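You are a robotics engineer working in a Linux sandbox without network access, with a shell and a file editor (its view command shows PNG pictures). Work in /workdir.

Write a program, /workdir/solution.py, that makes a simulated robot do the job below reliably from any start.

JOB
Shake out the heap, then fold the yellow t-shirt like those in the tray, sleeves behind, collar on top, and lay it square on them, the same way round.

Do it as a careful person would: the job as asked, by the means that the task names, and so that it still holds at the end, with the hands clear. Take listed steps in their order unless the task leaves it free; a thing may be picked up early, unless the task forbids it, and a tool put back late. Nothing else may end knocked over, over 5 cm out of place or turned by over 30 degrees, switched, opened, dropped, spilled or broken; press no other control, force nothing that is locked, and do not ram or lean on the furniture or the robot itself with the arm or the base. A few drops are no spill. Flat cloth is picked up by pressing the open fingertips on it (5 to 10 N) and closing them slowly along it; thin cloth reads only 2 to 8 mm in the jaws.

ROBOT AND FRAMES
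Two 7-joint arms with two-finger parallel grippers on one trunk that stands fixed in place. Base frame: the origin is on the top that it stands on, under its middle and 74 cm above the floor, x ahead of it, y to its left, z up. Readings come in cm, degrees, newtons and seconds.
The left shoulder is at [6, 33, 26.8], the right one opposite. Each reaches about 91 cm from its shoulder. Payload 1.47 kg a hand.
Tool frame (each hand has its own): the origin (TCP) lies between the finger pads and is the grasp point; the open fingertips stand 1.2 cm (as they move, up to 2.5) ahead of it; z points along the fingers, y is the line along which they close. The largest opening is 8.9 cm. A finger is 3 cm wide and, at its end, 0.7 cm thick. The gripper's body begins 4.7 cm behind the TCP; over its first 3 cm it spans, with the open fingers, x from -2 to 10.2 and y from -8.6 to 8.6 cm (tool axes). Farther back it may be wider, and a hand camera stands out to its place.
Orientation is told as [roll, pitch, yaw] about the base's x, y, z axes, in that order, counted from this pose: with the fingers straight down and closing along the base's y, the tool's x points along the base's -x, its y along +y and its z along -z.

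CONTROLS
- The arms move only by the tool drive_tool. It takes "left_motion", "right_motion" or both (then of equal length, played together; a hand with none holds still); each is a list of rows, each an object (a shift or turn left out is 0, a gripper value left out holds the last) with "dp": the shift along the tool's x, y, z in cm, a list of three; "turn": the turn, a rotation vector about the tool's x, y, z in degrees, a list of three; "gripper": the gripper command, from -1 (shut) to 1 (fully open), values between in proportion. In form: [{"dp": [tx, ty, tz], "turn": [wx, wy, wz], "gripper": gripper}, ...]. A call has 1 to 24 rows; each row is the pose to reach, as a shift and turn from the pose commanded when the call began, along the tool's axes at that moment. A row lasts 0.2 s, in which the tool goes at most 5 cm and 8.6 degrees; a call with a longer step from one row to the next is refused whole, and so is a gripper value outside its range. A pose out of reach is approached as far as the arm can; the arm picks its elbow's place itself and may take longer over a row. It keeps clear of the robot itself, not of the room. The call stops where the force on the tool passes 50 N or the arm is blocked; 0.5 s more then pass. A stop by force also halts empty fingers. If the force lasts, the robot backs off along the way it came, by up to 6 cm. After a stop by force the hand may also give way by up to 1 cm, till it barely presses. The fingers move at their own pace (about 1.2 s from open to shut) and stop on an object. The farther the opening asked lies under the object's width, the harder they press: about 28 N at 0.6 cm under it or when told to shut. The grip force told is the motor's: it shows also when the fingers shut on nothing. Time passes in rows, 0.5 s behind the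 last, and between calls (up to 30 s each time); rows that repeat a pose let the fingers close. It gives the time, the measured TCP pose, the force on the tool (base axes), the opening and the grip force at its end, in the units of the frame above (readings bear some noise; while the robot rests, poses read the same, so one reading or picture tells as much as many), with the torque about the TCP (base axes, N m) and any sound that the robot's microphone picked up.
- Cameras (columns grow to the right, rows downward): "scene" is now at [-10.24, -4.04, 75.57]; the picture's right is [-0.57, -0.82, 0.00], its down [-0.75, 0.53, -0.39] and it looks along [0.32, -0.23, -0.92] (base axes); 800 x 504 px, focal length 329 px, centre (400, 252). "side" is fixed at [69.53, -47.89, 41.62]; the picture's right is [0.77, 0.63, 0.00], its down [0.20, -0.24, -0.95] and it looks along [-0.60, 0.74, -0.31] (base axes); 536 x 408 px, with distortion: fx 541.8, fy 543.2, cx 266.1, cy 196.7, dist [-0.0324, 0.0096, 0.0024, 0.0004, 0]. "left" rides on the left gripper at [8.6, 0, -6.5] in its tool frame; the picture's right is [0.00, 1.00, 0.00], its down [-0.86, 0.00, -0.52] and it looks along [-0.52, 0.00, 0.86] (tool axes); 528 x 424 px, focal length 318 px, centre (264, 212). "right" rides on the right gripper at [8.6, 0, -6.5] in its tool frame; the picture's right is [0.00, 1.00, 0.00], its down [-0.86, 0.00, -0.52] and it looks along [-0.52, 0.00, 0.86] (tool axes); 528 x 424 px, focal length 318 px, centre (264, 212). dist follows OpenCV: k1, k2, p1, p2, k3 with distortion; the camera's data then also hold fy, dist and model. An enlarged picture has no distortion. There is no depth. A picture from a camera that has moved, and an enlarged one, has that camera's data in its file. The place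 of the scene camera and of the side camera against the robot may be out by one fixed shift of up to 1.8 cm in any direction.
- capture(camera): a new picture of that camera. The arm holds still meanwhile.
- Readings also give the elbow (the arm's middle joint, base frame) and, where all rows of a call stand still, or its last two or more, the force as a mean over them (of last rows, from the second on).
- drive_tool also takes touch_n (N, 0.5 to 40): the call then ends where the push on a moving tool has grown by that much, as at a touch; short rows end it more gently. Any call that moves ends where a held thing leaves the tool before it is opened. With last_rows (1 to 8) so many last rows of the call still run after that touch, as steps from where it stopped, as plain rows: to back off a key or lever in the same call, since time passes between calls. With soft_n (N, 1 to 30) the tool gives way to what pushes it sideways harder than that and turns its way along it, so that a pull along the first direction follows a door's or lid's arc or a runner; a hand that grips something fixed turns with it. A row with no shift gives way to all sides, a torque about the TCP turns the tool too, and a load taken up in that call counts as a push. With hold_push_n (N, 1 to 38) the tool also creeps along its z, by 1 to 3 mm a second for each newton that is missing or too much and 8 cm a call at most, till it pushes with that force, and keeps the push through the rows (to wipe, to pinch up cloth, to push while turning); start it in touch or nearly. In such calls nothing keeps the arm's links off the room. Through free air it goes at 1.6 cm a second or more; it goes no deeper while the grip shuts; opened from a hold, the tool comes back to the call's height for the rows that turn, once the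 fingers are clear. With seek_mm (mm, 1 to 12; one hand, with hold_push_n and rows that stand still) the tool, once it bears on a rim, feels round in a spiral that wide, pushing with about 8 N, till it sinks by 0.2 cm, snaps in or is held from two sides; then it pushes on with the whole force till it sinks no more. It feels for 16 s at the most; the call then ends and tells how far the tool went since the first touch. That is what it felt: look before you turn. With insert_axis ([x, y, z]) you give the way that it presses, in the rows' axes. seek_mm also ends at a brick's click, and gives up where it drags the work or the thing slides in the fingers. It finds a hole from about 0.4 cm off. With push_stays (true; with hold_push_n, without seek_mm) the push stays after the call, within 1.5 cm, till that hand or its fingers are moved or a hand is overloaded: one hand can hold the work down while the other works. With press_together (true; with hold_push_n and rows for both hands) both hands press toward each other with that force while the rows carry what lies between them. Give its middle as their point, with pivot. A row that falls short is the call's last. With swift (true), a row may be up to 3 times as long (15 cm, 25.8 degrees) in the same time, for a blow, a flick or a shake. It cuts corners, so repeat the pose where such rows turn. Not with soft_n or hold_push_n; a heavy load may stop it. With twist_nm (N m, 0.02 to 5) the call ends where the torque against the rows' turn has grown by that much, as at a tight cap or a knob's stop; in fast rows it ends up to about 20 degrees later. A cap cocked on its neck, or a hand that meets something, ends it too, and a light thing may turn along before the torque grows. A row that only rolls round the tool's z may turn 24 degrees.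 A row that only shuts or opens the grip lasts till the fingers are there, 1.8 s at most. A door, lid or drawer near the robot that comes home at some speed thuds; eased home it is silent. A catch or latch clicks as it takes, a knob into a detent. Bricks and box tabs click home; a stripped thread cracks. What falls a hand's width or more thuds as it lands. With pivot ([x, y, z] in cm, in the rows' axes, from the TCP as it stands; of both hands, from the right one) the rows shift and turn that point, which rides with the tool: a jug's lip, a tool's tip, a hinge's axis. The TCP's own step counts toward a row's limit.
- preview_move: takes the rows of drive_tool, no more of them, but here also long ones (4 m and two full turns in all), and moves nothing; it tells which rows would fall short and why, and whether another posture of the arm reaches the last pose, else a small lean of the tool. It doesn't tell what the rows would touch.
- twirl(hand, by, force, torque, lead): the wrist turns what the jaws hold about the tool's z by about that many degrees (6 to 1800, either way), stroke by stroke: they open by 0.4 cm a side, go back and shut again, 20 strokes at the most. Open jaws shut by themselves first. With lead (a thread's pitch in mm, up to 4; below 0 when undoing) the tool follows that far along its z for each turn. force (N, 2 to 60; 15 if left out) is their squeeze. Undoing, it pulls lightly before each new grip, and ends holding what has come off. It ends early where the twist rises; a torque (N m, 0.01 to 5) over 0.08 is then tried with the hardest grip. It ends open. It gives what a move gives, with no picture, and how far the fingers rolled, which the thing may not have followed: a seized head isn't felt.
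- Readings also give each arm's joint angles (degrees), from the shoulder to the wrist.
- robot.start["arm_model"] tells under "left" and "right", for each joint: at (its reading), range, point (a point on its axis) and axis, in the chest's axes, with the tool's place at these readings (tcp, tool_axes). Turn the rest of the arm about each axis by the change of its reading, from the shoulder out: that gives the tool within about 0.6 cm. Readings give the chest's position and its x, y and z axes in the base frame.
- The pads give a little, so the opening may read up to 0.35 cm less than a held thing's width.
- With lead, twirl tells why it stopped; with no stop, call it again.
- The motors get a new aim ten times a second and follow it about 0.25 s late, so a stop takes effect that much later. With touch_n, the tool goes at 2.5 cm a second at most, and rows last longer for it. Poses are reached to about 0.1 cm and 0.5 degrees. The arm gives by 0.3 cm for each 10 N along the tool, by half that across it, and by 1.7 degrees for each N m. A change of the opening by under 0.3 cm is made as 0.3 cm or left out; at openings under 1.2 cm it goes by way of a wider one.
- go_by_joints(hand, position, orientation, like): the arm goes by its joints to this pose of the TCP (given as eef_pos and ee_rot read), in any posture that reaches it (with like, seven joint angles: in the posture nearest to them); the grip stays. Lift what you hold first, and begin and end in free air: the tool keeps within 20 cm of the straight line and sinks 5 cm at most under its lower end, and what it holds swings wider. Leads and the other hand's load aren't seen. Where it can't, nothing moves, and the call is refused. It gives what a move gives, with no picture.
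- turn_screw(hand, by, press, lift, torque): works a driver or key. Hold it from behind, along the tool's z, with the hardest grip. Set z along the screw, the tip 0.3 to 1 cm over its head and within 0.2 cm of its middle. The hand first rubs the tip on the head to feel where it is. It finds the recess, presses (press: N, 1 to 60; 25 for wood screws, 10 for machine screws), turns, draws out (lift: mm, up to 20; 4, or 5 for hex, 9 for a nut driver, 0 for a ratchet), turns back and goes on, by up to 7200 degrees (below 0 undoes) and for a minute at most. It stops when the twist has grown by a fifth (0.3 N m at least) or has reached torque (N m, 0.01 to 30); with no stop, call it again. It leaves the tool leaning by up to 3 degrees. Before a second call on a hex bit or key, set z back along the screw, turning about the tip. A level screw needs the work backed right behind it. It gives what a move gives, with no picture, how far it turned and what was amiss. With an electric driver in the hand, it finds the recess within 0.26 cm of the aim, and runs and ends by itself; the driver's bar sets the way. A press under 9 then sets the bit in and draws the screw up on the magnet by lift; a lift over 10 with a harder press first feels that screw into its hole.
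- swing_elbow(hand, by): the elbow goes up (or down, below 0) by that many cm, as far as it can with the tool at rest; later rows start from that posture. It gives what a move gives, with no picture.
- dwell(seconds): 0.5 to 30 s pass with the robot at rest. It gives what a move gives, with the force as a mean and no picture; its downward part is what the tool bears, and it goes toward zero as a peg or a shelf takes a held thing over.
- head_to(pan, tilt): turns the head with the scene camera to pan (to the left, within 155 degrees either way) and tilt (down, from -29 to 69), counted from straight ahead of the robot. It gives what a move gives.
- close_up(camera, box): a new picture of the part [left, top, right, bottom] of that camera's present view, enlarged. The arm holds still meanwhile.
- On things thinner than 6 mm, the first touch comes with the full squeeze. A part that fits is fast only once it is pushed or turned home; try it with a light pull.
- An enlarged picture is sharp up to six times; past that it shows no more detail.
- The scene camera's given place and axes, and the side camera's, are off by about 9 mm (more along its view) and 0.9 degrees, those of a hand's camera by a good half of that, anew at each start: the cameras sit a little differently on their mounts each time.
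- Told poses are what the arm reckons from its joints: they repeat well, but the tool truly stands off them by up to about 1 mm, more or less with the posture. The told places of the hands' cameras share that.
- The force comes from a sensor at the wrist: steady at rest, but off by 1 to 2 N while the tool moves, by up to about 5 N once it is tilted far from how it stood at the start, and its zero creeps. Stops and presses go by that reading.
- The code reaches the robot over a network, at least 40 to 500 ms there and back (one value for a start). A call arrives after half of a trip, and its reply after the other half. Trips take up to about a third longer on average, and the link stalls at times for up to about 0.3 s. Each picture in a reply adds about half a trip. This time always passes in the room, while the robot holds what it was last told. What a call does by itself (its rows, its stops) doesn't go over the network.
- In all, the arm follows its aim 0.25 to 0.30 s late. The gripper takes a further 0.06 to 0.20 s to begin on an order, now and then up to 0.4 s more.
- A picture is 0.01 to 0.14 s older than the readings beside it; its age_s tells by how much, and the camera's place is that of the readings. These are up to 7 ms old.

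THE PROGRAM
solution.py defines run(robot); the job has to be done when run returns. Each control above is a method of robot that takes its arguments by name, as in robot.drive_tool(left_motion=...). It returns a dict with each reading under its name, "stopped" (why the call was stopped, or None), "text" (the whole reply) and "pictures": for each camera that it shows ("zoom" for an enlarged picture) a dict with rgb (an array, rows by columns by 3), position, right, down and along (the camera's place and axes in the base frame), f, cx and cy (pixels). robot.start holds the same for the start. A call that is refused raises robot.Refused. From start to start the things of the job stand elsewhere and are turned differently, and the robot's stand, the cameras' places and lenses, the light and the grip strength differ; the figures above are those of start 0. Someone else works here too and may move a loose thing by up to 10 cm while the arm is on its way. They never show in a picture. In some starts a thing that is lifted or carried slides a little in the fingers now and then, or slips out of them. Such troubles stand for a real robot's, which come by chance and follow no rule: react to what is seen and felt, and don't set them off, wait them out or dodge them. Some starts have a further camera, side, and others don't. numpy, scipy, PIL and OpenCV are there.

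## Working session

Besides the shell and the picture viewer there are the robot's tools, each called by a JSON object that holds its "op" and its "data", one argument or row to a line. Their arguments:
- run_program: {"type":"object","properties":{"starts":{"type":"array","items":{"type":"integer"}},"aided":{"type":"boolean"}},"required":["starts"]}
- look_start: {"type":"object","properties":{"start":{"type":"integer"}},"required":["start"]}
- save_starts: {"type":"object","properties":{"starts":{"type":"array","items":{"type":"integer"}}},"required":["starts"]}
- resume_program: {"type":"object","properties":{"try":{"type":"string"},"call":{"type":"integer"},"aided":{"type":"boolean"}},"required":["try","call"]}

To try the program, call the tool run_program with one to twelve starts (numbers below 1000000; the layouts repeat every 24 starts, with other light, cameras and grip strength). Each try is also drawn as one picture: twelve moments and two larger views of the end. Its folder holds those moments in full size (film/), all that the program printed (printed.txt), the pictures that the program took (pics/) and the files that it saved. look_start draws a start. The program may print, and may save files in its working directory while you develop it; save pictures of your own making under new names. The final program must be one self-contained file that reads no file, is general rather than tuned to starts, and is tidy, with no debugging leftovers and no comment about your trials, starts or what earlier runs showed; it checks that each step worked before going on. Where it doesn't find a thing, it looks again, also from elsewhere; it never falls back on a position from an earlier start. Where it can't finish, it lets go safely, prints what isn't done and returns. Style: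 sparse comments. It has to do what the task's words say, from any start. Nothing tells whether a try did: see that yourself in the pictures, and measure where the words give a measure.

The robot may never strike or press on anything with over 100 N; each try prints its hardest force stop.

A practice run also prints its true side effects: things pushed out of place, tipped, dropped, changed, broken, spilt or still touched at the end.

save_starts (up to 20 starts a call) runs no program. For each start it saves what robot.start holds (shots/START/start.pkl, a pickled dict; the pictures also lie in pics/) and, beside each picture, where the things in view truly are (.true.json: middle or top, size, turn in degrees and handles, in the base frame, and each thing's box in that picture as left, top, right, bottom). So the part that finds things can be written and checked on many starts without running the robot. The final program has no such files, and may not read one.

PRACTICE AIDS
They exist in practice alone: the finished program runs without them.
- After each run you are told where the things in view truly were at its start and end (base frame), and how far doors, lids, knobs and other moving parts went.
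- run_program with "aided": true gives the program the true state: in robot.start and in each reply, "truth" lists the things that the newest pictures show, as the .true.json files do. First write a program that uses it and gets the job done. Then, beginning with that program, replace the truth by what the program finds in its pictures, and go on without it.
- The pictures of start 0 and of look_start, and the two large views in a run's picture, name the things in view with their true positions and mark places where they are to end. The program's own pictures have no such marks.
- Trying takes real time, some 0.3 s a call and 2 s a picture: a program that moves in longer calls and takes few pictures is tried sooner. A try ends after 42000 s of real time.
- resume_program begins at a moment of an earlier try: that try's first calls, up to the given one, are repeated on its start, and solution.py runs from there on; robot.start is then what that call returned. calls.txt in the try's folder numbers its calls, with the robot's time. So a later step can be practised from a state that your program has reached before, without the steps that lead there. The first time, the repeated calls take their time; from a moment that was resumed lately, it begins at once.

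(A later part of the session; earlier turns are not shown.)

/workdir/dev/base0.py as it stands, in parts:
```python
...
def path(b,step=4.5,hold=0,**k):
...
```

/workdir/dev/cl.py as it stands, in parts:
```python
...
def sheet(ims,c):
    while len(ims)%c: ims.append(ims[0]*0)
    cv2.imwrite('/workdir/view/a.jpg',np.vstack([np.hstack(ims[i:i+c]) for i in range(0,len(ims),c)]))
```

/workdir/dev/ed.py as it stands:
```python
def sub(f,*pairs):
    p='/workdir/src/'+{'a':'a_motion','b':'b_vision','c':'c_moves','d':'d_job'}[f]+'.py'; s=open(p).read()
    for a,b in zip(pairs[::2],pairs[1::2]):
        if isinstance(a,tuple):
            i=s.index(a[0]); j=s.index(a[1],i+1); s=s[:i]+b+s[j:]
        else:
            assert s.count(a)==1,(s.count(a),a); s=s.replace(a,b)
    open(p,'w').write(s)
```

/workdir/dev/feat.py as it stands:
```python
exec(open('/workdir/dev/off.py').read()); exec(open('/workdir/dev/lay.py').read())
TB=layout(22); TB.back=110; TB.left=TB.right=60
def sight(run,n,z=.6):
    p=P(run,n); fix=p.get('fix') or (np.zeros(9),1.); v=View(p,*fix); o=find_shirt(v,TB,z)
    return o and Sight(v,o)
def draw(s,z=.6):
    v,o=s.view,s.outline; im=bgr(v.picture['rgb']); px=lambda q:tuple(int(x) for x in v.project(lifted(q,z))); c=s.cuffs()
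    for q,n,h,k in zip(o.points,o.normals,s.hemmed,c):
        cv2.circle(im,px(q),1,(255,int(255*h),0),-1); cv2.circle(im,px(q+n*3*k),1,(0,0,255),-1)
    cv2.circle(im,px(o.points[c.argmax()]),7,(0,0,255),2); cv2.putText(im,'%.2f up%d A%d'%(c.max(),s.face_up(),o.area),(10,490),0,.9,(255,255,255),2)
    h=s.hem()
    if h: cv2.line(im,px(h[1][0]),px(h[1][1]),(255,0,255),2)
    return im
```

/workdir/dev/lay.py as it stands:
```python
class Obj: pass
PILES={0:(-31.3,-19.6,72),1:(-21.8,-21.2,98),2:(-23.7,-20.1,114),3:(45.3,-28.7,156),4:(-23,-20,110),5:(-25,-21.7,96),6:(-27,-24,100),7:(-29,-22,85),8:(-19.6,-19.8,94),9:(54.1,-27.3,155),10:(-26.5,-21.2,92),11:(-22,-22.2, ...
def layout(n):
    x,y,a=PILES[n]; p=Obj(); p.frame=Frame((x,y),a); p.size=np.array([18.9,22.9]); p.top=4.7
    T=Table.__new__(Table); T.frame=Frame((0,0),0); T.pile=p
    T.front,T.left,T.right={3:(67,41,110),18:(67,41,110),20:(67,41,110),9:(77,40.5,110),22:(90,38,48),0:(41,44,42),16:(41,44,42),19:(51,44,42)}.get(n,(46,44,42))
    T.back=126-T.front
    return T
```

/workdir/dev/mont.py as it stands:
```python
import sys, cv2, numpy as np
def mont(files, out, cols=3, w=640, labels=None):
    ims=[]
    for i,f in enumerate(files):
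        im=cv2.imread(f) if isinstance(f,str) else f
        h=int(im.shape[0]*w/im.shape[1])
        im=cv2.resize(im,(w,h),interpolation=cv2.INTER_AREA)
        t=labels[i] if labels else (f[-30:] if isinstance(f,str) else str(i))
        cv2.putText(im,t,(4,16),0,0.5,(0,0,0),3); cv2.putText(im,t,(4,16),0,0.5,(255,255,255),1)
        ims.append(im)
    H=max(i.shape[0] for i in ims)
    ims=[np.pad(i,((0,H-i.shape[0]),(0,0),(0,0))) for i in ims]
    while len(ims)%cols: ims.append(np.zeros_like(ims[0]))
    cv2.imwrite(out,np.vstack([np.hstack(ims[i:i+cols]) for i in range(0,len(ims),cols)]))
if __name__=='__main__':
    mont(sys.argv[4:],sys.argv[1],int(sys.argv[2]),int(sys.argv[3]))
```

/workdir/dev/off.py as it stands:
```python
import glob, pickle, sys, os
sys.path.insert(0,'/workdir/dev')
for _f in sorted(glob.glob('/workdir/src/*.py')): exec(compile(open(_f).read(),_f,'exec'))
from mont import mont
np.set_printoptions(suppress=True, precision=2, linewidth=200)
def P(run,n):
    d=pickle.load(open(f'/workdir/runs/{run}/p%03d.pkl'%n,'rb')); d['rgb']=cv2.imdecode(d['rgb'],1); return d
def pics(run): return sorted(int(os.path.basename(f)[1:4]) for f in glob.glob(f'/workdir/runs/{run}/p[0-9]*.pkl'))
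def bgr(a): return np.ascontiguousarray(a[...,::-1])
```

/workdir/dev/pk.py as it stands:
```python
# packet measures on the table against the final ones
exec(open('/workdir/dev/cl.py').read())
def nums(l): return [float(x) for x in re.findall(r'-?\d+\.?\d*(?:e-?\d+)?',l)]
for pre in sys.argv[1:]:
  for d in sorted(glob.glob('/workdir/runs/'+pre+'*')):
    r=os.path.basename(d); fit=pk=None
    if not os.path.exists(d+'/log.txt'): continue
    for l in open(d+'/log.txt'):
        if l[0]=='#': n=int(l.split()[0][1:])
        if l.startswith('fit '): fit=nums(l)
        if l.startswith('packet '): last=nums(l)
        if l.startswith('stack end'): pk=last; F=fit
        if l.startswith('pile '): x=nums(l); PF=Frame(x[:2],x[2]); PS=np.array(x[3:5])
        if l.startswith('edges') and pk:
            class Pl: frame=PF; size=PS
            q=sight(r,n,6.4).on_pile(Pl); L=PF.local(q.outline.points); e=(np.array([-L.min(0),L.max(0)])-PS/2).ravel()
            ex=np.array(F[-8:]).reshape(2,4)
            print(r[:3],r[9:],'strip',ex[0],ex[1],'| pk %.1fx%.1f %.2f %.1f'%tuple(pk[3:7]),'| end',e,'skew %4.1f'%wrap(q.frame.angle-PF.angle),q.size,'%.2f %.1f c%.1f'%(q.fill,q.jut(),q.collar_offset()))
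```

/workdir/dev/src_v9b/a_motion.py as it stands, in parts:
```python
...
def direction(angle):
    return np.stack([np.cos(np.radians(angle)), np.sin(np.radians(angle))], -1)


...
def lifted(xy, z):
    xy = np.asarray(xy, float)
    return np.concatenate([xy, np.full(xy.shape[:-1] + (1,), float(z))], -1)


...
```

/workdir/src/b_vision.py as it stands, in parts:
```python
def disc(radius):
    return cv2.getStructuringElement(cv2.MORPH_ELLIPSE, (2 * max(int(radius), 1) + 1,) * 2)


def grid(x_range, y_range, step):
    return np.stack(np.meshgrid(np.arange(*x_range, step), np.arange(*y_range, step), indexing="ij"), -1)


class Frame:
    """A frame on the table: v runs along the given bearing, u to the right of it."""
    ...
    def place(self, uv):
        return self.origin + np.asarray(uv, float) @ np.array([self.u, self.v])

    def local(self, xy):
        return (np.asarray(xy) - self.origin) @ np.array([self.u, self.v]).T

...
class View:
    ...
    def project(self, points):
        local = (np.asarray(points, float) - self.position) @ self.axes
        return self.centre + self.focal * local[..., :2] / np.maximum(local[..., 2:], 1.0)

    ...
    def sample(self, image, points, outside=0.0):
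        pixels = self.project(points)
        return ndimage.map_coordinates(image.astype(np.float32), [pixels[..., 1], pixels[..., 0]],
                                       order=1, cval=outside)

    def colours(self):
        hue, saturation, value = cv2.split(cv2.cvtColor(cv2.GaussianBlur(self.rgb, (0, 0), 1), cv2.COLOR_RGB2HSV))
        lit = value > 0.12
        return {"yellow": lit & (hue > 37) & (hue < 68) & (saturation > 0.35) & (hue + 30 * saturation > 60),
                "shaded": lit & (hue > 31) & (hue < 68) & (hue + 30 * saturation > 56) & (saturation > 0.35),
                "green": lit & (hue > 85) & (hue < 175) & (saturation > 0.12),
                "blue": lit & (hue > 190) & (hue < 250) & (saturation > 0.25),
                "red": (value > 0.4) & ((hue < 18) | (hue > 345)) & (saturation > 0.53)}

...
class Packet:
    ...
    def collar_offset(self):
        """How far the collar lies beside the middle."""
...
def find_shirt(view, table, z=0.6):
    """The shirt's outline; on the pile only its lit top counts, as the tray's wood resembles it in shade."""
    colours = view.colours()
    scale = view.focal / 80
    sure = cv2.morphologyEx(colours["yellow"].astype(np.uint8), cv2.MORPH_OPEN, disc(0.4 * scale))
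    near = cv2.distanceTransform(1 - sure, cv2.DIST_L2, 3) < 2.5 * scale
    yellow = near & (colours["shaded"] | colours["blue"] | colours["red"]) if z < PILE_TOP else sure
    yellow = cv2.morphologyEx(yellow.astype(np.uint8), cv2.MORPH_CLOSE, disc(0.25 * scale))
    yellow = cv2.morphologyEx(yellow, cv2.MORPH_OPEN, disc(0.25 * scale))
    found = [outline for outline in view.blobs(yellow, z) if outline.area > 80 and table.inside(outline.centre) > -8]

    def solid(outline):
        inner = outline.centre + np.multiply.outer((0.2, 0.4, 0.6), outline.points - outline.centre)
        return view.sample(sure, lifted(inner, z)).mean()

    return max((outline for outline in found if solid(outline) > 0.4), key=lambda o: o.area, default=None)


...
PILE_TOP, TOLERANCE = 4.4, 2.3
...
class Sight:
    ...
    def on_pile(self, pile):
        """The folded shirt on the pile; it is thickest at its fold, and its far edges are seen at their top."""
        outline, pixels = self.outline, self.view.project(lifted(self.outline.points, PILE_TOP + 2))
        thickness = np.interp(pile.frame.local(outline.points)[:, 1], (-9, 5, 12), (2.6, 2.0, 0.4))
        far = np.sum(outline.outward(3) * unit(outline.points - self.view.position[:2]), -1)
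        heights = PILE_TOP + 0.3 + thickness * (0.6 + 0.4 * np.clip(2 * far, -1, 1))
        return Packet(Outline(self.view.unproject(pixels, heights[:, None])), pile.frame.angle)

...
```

View /workdir/view/a.jpg

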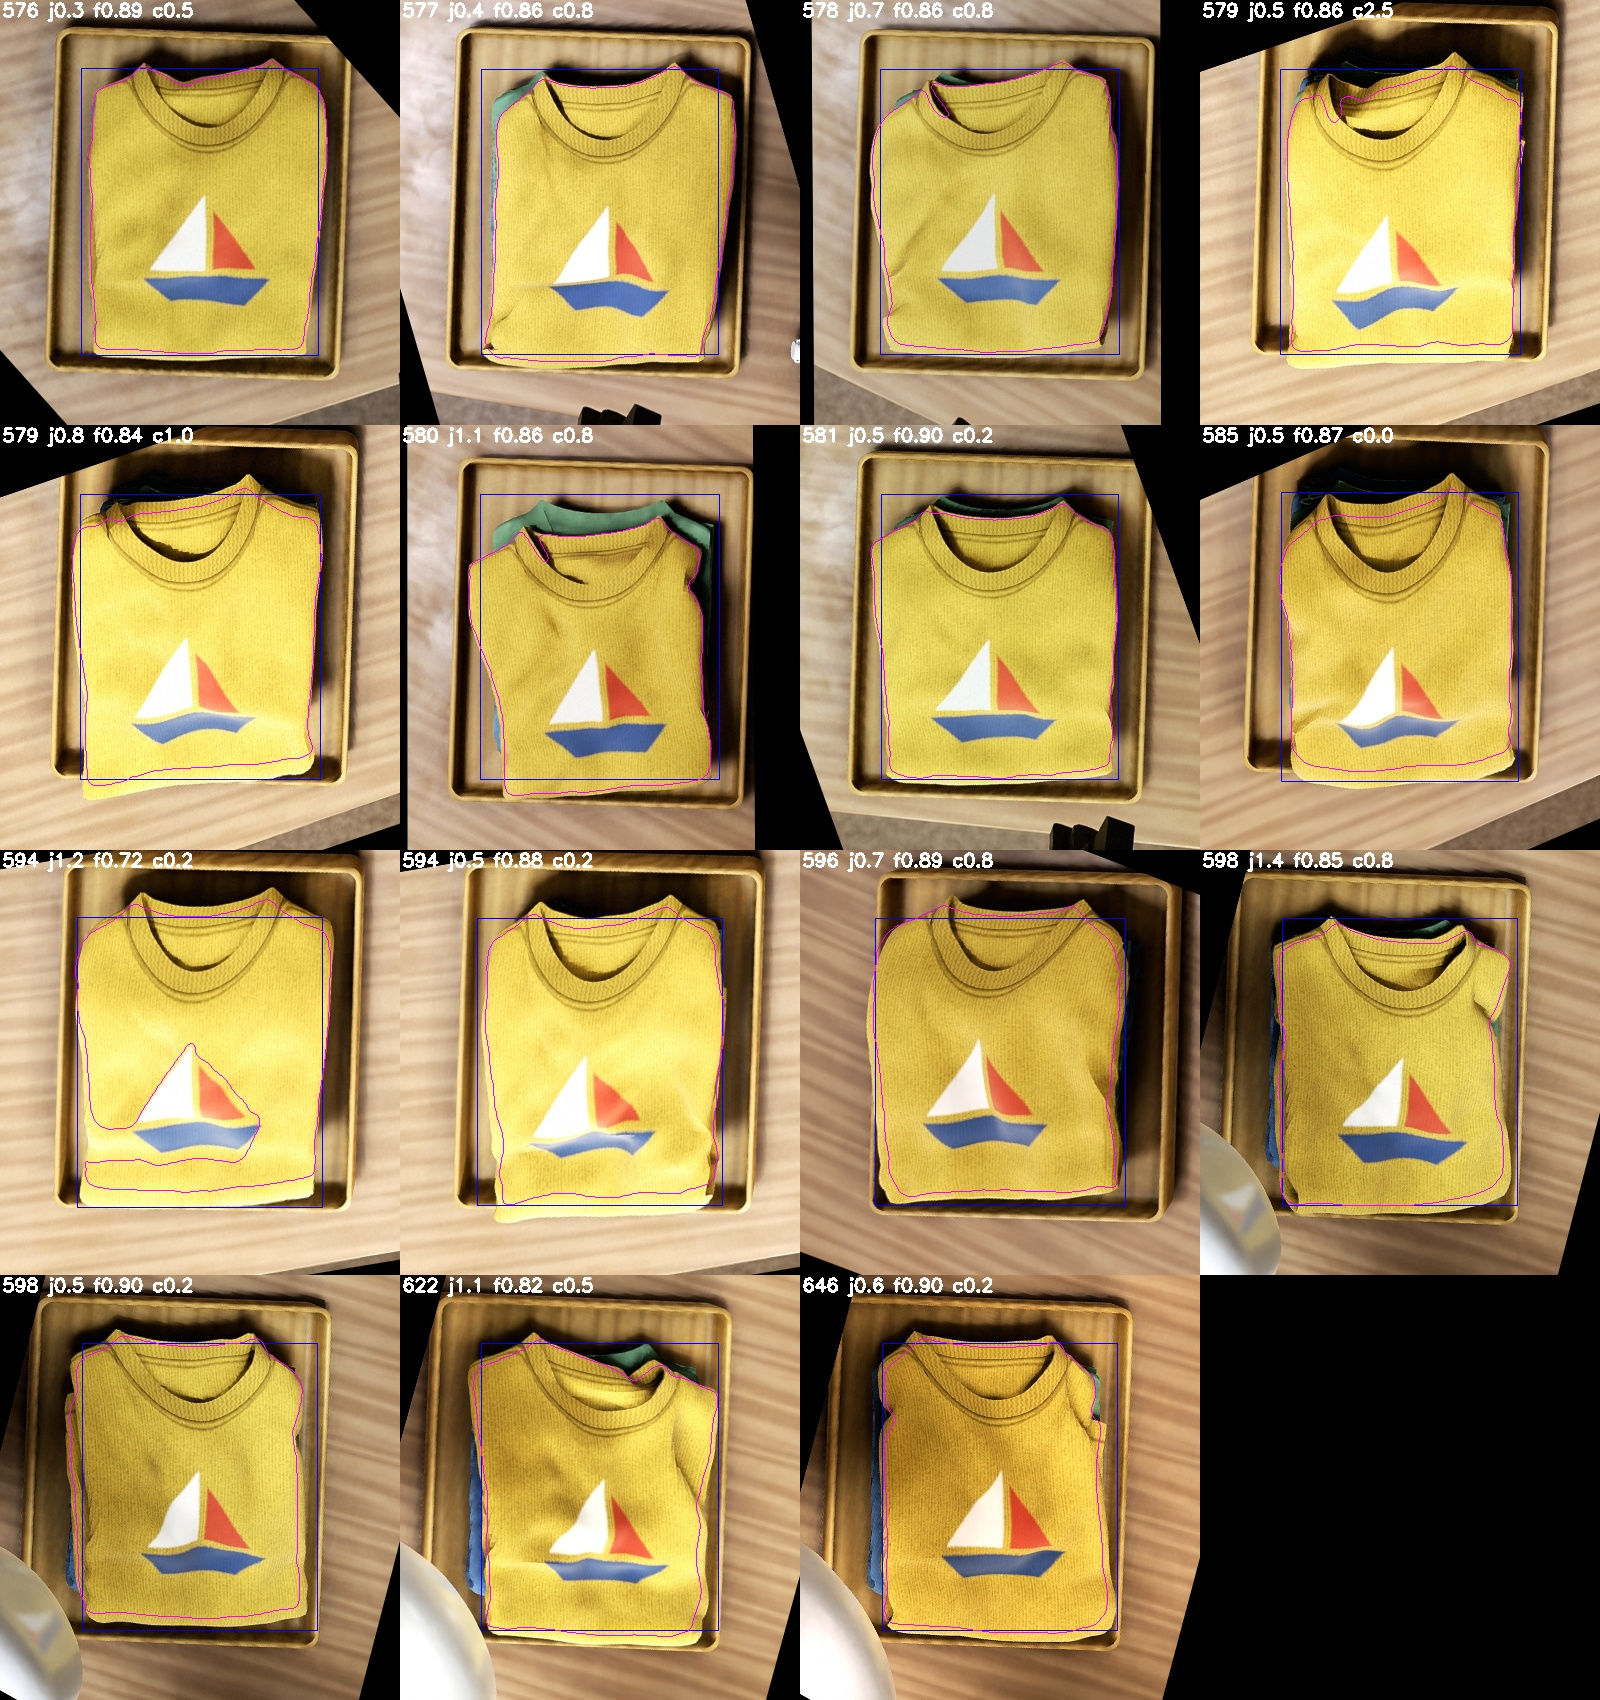

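```bash
cd /workdir && cat dev/cl.py | head -40; cat > dev/x4.py <<'E'
exec(open('/workdir/dev/cl.py').read())
def nums(l): return [float(x) for x in re.findall(r'-?\d+\.?\d*(?:e-?\d+)?',l)]
for r in ('053_start594','053_start579'):
    for l in open('/workdir/runs/'+r+'/log.txt'):
        if l[0]=='#': n=int(l.split()[0][1:])
        if l.startswith('pile '): x=nums(l); PF=Frame(x[:2],x[2]); PS=np.array(x[3:5])
        if l.startswith('edges'):
            s=sight(r,n,6.4); v=s.view; print(r,n,v.gains)
            hsv=cv2.cvtColor(cv2.GaussianBlur(v.rgb,(0,0),1),cv2.COLOR_RGB2HSV)
            for uv in [(-8,-4),(-8,-6),(-8,-7),(-8,-8),(-8,-10),(-5,9),(-5,8),(-4.5,8),(-4,8)]:
                px=v.project(lifted(PF.place(uv),6.2)).astype(int); print(uv,v.picture['rgb'][px[1],px[0]],np.round(hsv[px[1],px[0]],2).tolist())
            break
E
python3 dev/x4.py
```

```text
# helpers for clean runs
exec(open('/workdir/dev/feat.py').read())
import json,re
np.set_printoptions(precision=1,suppress=True)
def load(f):
    d={k:np.array(v) if isinstance(v,list) else v for k,v in json.load(open(f[:-4]+'.json')).items()}; d['rgb']=cv2.imread(f)[...,::-1]; return d
def files(r): return sorted(glob.glob(f'/workdir/runs/{r}/pics/*.png'),key=lambda f:int(os.path.basename(f).split('_')[0]))
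def head(r):
    sc=[f for f in files(r) if 'scene' in f and os.path.exists(f[:-4]+'.json')]
    H=Head(None); H.wide=next(p for p in map(load,sc) if abs(p['right'][1]+1)<.01 and abs(p['along'][2]+.883)<.01); H.balance_white(); return H
def csight(H,f,z=.6):
    v=H.view(load(f)); o=find_shirt(v,TB,z); return o and Sight(v,o)
def rect(s,fr,ur=(-28,28),vr=(-4,48),k=9,label='',z=.6,model=True):
    v=s.view; px=v.project(lifted(fr.place(grid(ur,vr,1/k)),z)).astype(np.float32)
    im=np.ascontiguousarray(cv2.remap(bgr(v.picture['rgb']),px[...,0],px[...,1],1).transpose(1,0,2)[::-1])
    q=lambda uv:(int((uv[0]-ur[0])*k),int((vr[1]-uv[1])*k))
    if model:
        for u in(-9.4,0,9.4): cv2.line(im,q((u,-3)),q((u,47)),(0,0,255),1)
        for p in SHIRT: cv2.circle(im,q(p),1,(255,0,0),-1)
    cv2.putText(im,label,(2,16),0,.6,(255,255,255),2); return im
def sheet(ims,c):
    while len(ims)%c: ims.append(ims[0]*0)
    cv2.imwrite('/workdir/view/a.jpg',np.vstack([np.hstack(ims[i:i+c]) for i in range(0,len(ims),c)]))
053_start594 160 [1. 1. 1.]
(-8, -4) [255 246 128] [57.810001373291016, 0.47999998927116394, 0.9800000190734863]
(-8, -6) [254 245 140] [57.900001525878906, 0.4300000071525574, 0.9700000286102295]
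(-8, -7) [253 252 167] [63.099998474121094, 0.3199999928474426, 1.0]
(-8, -8) [246 226 107] [53.66999816894531, 0.5299999713897705, 0.9599999785423279]
(-8, -10) [255 244 128] [56.79999923706055, 0.47999998927116394, 0.9800000190734863]
(-5, 9) [218 188  82] [47.68000030517578, 0.6499999761581421, 0.800000011920929]
(-5, 8) [188 157  45] [48.5099983215332, 0.6800000071525574, 0.8100000023841858]
(-4.5, 8) [158 125  29] [46.060001373291016, 0.7099999785423279, 0.7099999785423279]
(-4, 8) [214 185  66] [49.4900016784668, 0.6700000166893005, 0.8500000238418579]
053_start579 166 [1. 1. 1.]
(-8, -4) [245 232 116] [54.40999984741211, 0.5, 0.9800000190734863]
(-8, -6) [255 251 150] [56.560001373291016, 0.41999998688697815, 0.9900000095367432]
(-8, -7) [255 252 155] [57.790000915527344, 0.38999998569488525, 0.9800000190734863]
(-8, -8) [253 239 129] [54.209999084472656, 0.4699999988079071, 0.9800000190734863]
(-8, -10) [247 225 102] [51.33000183105469, 0.5600000023841858, 0.9700000286102295]
(-5, 9) [49 32 11] [33.209999084472656, 0.8700000047683716, 0.17000000178813934]
(-5, 8) [82 53  7] [36.720001220703125, 0.9399999976158142, 0.30000001192092896]
(-4.5, 8) [114  76  15] [37.5, 0.8600000143051147, 0.4399999976158142]
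(-4, 8) [131  92  25] [38.47999954223633, 0.8299999833106995, 0.47999998927116394]
```

```bash
cd /workdir && cat dev/feat.py | head -40; python3 dev/pk.py 04 05 2>/dev/null | awk '{print $1,$2}' | cut -c1-3 | uniq -c; python3 dev/pk.py 049 050 051 052 053 > /tmp/pk_before.txt; wc -l /tmp/pk_before.txt
```

```text
exec(open('/workdir/dev/off.py').read()); exec(open('/workdir/dev/lay.py').read())
TB=layout(22); TB.back=110; TB.left=TB.right=60
def sight(run,n,z=.6):
    p=P(run,n); fix=p.get('fix') or (np.zeros(9),1.); v=View(p,*fix); o=find_shirt(v,TB,z)
    return o and Sight(v,o)
def draw(s,z=.6):
    v,o=s.view,s.outline; im=bgr(v.picture['rgb']); px=lambda q:tuple(int(x) for x in v.project(lifted(q,z))); c=s.cuffs()
    for q,n,h,k in zip(o.points,o.normals,s.hemmed,c):
        cv2.circle(im,px(q),1,(255,int(255*h),0),-1); cv2.circle(im,px(q+n*3*k),1,(0,0,255),-1)
    cv2.circle(im,px(o.points[c.argmax()]),7,(0,0,255),2); cv2.putText(im,'%.2f up%d A%d'%(c.max(),s.face_up(),o.area),(10,490),0,.9,(255,255,255),2)
    h=s.hem()
    if h: cv2.line(im,px(h[1][0]),px(h[1][1]),(255,0,255),2)
    return im
     12 040
     12 043
      9 045
     12 050
     17 051
     16 052
     15 053
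60 /tmp/pk_before.txt
```

```bash
cd /workdir && python3 - <<'E'
exec(open('dev/ed.py').read())
sub('b','''        lit = value > 0.12
        return {"yellow": lit & (hue > 37) & (hue < 68) & (saturation > 0.35) & (hue + 30 * saturation > 60),
                "shaded": lit & (hue > 31) & (hue < 68) & (hue + 30 * saturation > 56) & (saturation > 0.35),
''','''        lit = value > 0.12
        warm = lit & (hue < 68) & (saturation > np.where(value > 0.95, 0.22, 0.35))
        return {"yellow": warm & (hue > 37) & (hue + 30 * saturation > 60),
                "shaded": warm & (hue > 31) & (hue + 30 * saturation > 56),
''',
'''    yellow = near & (colours["shaded"] | colours["blue"] | colours["red"]) if z < PILE_TOP else sure
    yellow = cv2.morphologyEx(yellow.astype(np.uint8), cv2.MORPH_CLOSE, disc(0.25 * scale))
''','''    yellow = near & (colours["shaded"] | colours["blue"] | colours["red"]) if z < PILE_TOP else sure
    yellow = cv2.morphologyEx(yellow.astype(np.uint8), cv2.MORPH_CLOSE, disc((0.25 if z < PILE_TOP else 0.8) * scale))
''')
E
head -c 600 dev/off.py; python3 dev/pk.py 049 050 051 052 053 > /tmp/pk_after.txt; paste -d'\n' <(sed 's/strip.*| end/ /' /tmp/pk_before.txt) <(sed 's/strip.*| end/ /' /tmp/pk_after.txt) | uniq -u | head -90
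```

```text
import glob, pickle, sys, os
sys.path.insert(0,'/workdir/dev')
for _f in sorted(glob.glob('/workdir/src/*.py')): exec(compile(open(_f).read(),_f,'exec'))
from mont import mont
np.set_printoptions(suppress=True, precision=2, linewidth=200)
def P(run,n):
    d=pickle.load(open(f'/workdir/runs/{run}/p%03d.pkl'%n,'rb')); d['rgb']=cv2.imdecode(d['rgb'],1); return d
def pics(run): return sorted(int(os.path.basename(f)[1:4]) for f in glob.glob(f'/workdir/runs/{run}/p[0-9]*.pkl'))
def bgr(a): return np.ascontiguousarray(a[...,::-1])
050 480   [-0.8 -0.6 -0.2  1.1] skew  0.7 [18.  23.3] 0.91 0.3 c0.2
050 480   [-0.8 -0.6 -0.2  1.1] skew  0.6 [18.  23.4] 0.91 0.4 c0.2
050 481   [-0.4  0.6 -0.9 -1.2] skew  0.7 [17.5 22.3] 0.90 0.7 c0.2
050 481   [-0.4  0.8 -0.9 -1.1] skew  0.7 [17.5 22.4] 0.90 0.6 c0.2
050 482   [ 0.5  0.7 -1.4  0.5] skew  7.7 [17.6 23.5] 0.88 1.0 c0.2
050 482   [ 0.5  0.7 -1.4  0.5] skew  7.0 [17.4 23.5] 0.89 0.7 c0.0
050 484   [-0.3  0.9 -0.8  0. ] skew -1.8 [18.  23.7] 0.83 1.3 c0.5
050 484   [-0.3  0.9 -0.8 -0. ] skew -1.5 [18.  23.7] 0.84 0.8 c0.2
050 485   [-0.2  0.6 -1.2 -2. ] skew  2.4 [17.8 20.9] 0.89 0.8 c0.8
050 485   [-0.2  0.9 -1.2 -2. ] skew  2.9 [17.8 21.1] 0.89 0.9 c0.8
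050 487   [-0.2  0.9  0.  -0.6] skew  0.4 [18.9 23.1] 0.86 0.3 c0.2
050 487   [-0.2  0.9  0.  -0.6] skew  0.4 [18.9 23.1] 0.86 0.4 c0.2
050 488   [-0.6  0.9  0.1 -0.1] skew -3.6 [18.3 23.8] 0.85 1.1 c0.5
050 488   [-0.6  0.9  0.1 -0.1] skew -3.5 [18.3 23.8] 0.85 1.1 c0.5
050 493   [-0.2  0.5 -0.6 -1.4] skew  3.3 [17.9 21.7] 0.90 0.5 c2.2
050 493   [-0.3  0.5 -0.6 -1.4] skew  3.0 [18.  21.8] 0.90 0.2 c2.5
050 497   [ 1.   0.1 -0.4  1.1] skew  4.7 [19.4 24.2] 0.84 0.6 c1.5
050 497   [ 1.   0.1 -0.4  1.1] skew  4.9 [19.4 24.2] 0.84 0.6 c1.8
050 502   [-0.4 -0.4  0.3 -0. ] skew -0.6 [18.6 22.7] 0.84 1.2 c0.2
050 502   [-0.4 -0.4  0.2 -0. ] skew -0.8 [18.5 22.7] 0.85 1.2 c0.8
050 503   [ 1.3  0.  -0.3 -0.5] skew  1.2 [20.  22.1] 0.85 1.2 c1.2
050 503   [ 1.3  0.  -0.3 -0.5] skew  1.3 [20.  22.1] 0.86 0.8 c1.0
051 504   [ 0.1  0.6 -0.2  0.1] skew  0.8 [18.8 23.6] 0.86 0.5 c0.8
051 504   [ 0.1  0.6 -0.2  0.1] skew  0.8 [18.8 23.6] 0.86 0.5 c1.0
051 505   [ 0.3  0.5 -0.3 -0.8] skew  1.1 [18.9 22.5] 0.87 0.5 c0.8
051 505   [ 0.3  0.5 -0.3 -0.8] skew  1.2 [18.9 22.5] 0.88 0.5 c0.5
051 505   [-0.5  1.2  0.3 -2.2] skew -1.2 [18.9 22.1] 0.89 0.3 c0.2
051 505   [-0.5  1.2  0.3 -2.2] skew -1.0 [18.9 22. ] 0.90 0.3 c0.5
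051 506   [ 0.6  0.5 -0.4 -0.2] skew  3.4 [18.9 22.9] 0.85 0.5 c0.2
051 506   [ 0.6  0.5 -0.4 -0.2] skew  3.6 [18.9 22.9] 0.86 0.5 c0.2
051 508   [ 0.1  0.1 -0.5  0.4] skew  5.9 [18.5 23.7] 0.85 1.5 c0.0
051 508   [ 0.1  0.1 -0.5  0.4] skew  4.2 [18.4 23.6] 0.87 1.0 c0.2
051 509   [-0.4  0.7  0.7 -1. ] skew  0.8 [19.3 22.4] 0.88 0.6 c0.0
051 509   [-0.4  0.8  0.7 -1. ] skew  1.1 [19.3 22.4] 0.88 0.6 c0.2
051 509   [-0.3  0.  -0.3 -0.9] skew -2.2 [18.4 21.8] 0.88 1.2 c0.0
051 509   [-0.3  0.  -0.3 -0.9] skew -2.0 [18.4 21.7] 0.90 0.6 c0.0
051 511   [-0.7  0.3 -0.  -0.8] skew -0.8 [18.2 22.4] 0.90 0.3 c0.2
051 511   [-0.7  0.3 -0.  -0.8] skew -0.8 [18.2 22.5] 0.90 0.3 c0.0
051 512   [-0.5  1.3  1.2 -1.9] skew -1.9 [19.7 22.7] 0.84 0.5 c0.5
051 512   [-0.5  1.3  1.2 -1.9] skew -1.9 [19.7 22.8] 0.84 0.5 c0.5
051 517   [ 1.   1.3 -1.9 -1.9] skew  2.9 [18.  21.8] 0.85 1.0 c0.0
051 517   [ 1.   1.2 -1.9 -1.9] skew  2.7 [18.  21.8] 0.85 1.1 c0.0
051 517   [-0.2  0.3 -0.1 -0.9] skew -1.3 [18.7 22.3] 0.88 0.4 c0.8
051 517   [-0.2  0.3 -0.1 -0.9] skew -1.1 [18.7 22.3] 0.89 0.4 c0.5
051 521   [0.7 0.1 0.4 0. ] skew -1.8 [20.2 23. ] 0.86 1.2 c0.5
051 521   [ 0.7  0.2  0.4 -0. ] skew -1.9 [20.2 23.1] 0.86 0.8 c0.5
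051 523   [ 0.3  0.6 -0.5  0.5] skew  4.5 [18.7 23.5] 0.85 0.6 c0.2
051 523   [ 0.3  0.7 -0.5  0.5] skew  4.2 [18.7 23.6] 0.85 0.6 c0.8
052 528   [ 0.3  0.1 -0.8 -0.7] skew  3.7 [18.2 22.2] 0.88 0.5 c1.0
052 528   [ 0.3  0.2 -0.8 -0.7] skew  3.7 [18.2 22.2] 0.88 0.5 c1.0
052 528   [ 0.7 -0.8 -0.7 -1.1] skew  3.9 [19.  20.7] 0.88 0.4 c0.2
052 528   [ 0.7 -0.8 -0.7 -1.1] skew  3.9 [19.  20.7] 0.88 0.5 c0.2
052 529   [ 0.8  1.  -1.  -1.1] skew  3.1 [18.7 22.4] 0.85 0.8 c0.2
052 529   [ 0.8  1.  -1.  -1.1] skew  3.0 [18.7 22.4] 0.85 0.8 c0.8
052 531   [ 0.1 -1.5  0.7  1. ] skew -0.6 [19.8 22.7] 0.89 0.4 c0.5
052 531   [ 0.1 -1.5  0.7  1. ] skew -0.7 [19.8 22.7] 0.89 0.4 c0.5
052 532   [-0.   0.6 -0.8 -0.9] skew  5.5 [18.1 22.1] 0.86 1.5 c0.2
052 532   [-0.   0.5 -0.8 -0.9] skew  4.3 [18.  22.1] 0.88 1.3 c0.2
052 533   [-0.4  1.1  0.2 -0.6] skew  2.9 [18.9 23.3] 0.86 0.8 c0.5
052 533   [-0.4  1.1  0.2 -0.6] skew  2.8 [18.9 23.3] 0.86 0.8 c0.8
052 537   [ 0.3 -1.1  0.2  1.6] skew -0.9 [19.3 23.3] 0.88 0.4 c0.8
052 537   [ 0.3 -0.5  0.2  1.6] skew  0.4 [19.3 23.8] 0.89 0.6 c0.8
052 537   [ 1.6 -0.4 -0.6  1. ] skew  3.0 [19.8 22.9] 0.84 0.7 c1.2
052 537   [ 1.6 -0.2 -0.6  1. ] skew  2.6 [19.8 23.2] 0.85 0.6 c1.2
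052 541   [ 1.4  0.8 -0.5 -1. ] skew  4.4 [19.4 22.3] 0.88 0.6 c0.8
052 541   [ 1.3  0.8 -0.5 -1. ] skew  4.6 [19.4 22.3] 0.89 0.5 c0.2
052 545   [ 1.8 -0.2  0.1  0.3] skew  4.3 [20.8 22.4] 0.85 0.8 c0.5
052 545   [ 1.8 -0.1  0.1  0.3] skew  4.7 [20.8 22.3] 0.86 0.5 c1.0
052 547   [-0.4  0.3  0.4 -0.1] skew  1.2 [19.  22.7] 0.88 0.3 c0.5
052 547   [-0.4  0.3  0.4 -0.1] skew  1.3 [19.  22.7] 0.89 0.3 c0.5
052 550   [ 1.   0.4  0.6 -0.8] skew -0.5 [20.6 22.6] 0.85 0.8 c0.0
052 550   [ 1.   0.4  0.6 -0.8] skew -0.6 [20.6 22.6] 0.86 0.8 c0.0
052 574   [ 0.8 -0.5 -0.3  0.9] skew  1.5 [19.4 23.7] 0.88 0.7 c0.2
052 574   [ 0.8 -0.5 -0.3  0.9] skew  1.5 [19.4 23.7] 0.88 0.8 c0.2
053 578   [ 0.7 -0.2 -0.1  0.5] skew  1.9 [19.6 23. ] 0.86 0.7 c0.8
053 578   [ 0.7 -0.1 -0.1  0.5] skew  1.9 [19.6 23. ] 0.87 0.6 c0.8
053 579   [-0.6 -0.3  0.2  0.3] skew  0.2 [18.8 22.8] 0.86 0.5 c2.5
053 579   [-0.6 -0.   0.2  0.3] skew  0.3 [18.8 23. ] 0.87 0.5 c2.5
053 580   [ 0.9  1.3 -0.7 -1.9] skew  6.2 [18.8 21.3] 0.86 1.1 c0.8
053 580   [ 0.9  1.3 -0.7 -1.9] skew  6.0 [18.7 21.3] 0.87 1.1 c0.8
053 594   [ 0.2 -1.2  0.7  1.4] skew  0.8 [20.5 23.3] 0.72 1.2 c0.2
053 594   [ 0.2 -1.   0.7  1.4] skew  0.5 [20.4 23.5] 0.87 0.8 c0.2
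053 594   [-0.6 -0.1  0.1  0.9] skew  2.6 [19.1 23.2] 0.88 0.5 c0.2
053 594   [-0.6  0.2  0.1  0.9] skew  2.5 [19.1 23.5] 0.89 0.5 c0.2
053 596   [ 0.1 -0.7 -0.4  1. ] skew  2.0 [19.9 23.2] 0.89 0.7 c0.8
053 596   [ 0.2 -0.7 -0.4  1.1] skew  1.9 [19.9 23.3] 0.89 0.7 c0.8
053 598   [ 0.3  0.1 -0.6 -0.4] skew  1.7 [18.8 22.7] 0.85 1.4 c0.8
053 598   [ 0.3  0.1 -0.6 -0.4] skew  1.7 [18.8 22.7] 0.86 1.4 c0.8
053 622   [ 0.6  0.5 -0.   0.3] skew -1.0 [19.5 23.6] 0.82 1.1 c0.5
053 622   [ 0.6  0.6 -0.   0.3] skew -1.1 [19.5 23.7] 0.82 1.1 c0.5
```

```bash
cd /workdir && cat > dev/x5.py <<'E'
exec(open('/workdir/dev/cl.py').read())
def nums(l): return [float(x) for x in re.findall(r'-?\d+\.?\d*(?:e-?\d+)?',l)]
ims=[]
for pre in sys.argv[1:]:
  for d in sorted(glob.glob('/workdir/runs/'+pre+'*')):
    r=os.path.basename(d)
    if not os.path.exists(d+'/log.txt'): continue
    for l in open(d+'/log.txt'):
        if l[0]=='#': n=int(l.split()[0][1:])
        if l.startswith('pile '): x=nums(l); PF=Frame(x[:2],x[2]); PS=np.array(x[3:5])
        if l.startswith('edges'):
            class Pl: frame=PF; size=PS
            s=sight(r,n,6.4); q=s.on_pile(Pl); v=s.view
            arc = 6.5 * direction(np.arange(-155, -24, 5))
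            centres = grid((-4, 4.1), (-4, 2), 0.25).reshape(-1, 2) + (0, q.size[1] / 2)
            sc = v.sample(s.seam_map, lifted(q.frame.place(centres[:, None] + arc), PILE_TOP + 2)).mean(1)
            c=centres[sc.argmax()]
            g=PF.place(grid((-13,13),(-2,15),0.1)[:,::-1].transpose(1,0,2)); px=v.project(lifted(g,6.4)).astype(np.float32)
            im=cv2.remap(np.ascontiguousarray(v.picture['rgb'][...,::-1]),px[...,0],px[...,1],1)
            L=PF.local(q.frame.place(c+arc))
            for p in L[::2]: cv2.circle(im,(int(130+p[0]*10),int(150-p[1]*10)),1,(255,0,255),-1)
            cv2.putText(im,r[9:]+' o%.1f n%.1f s%.2f'%(q.collar_offset(),c[0],sc.max()),(2,12),0,.45,(255,255,255),1); ims.append(im)
sheet(ims,7)
E
python3 dev/x5.py 050 051 052 053
```

```text
(no output)
```

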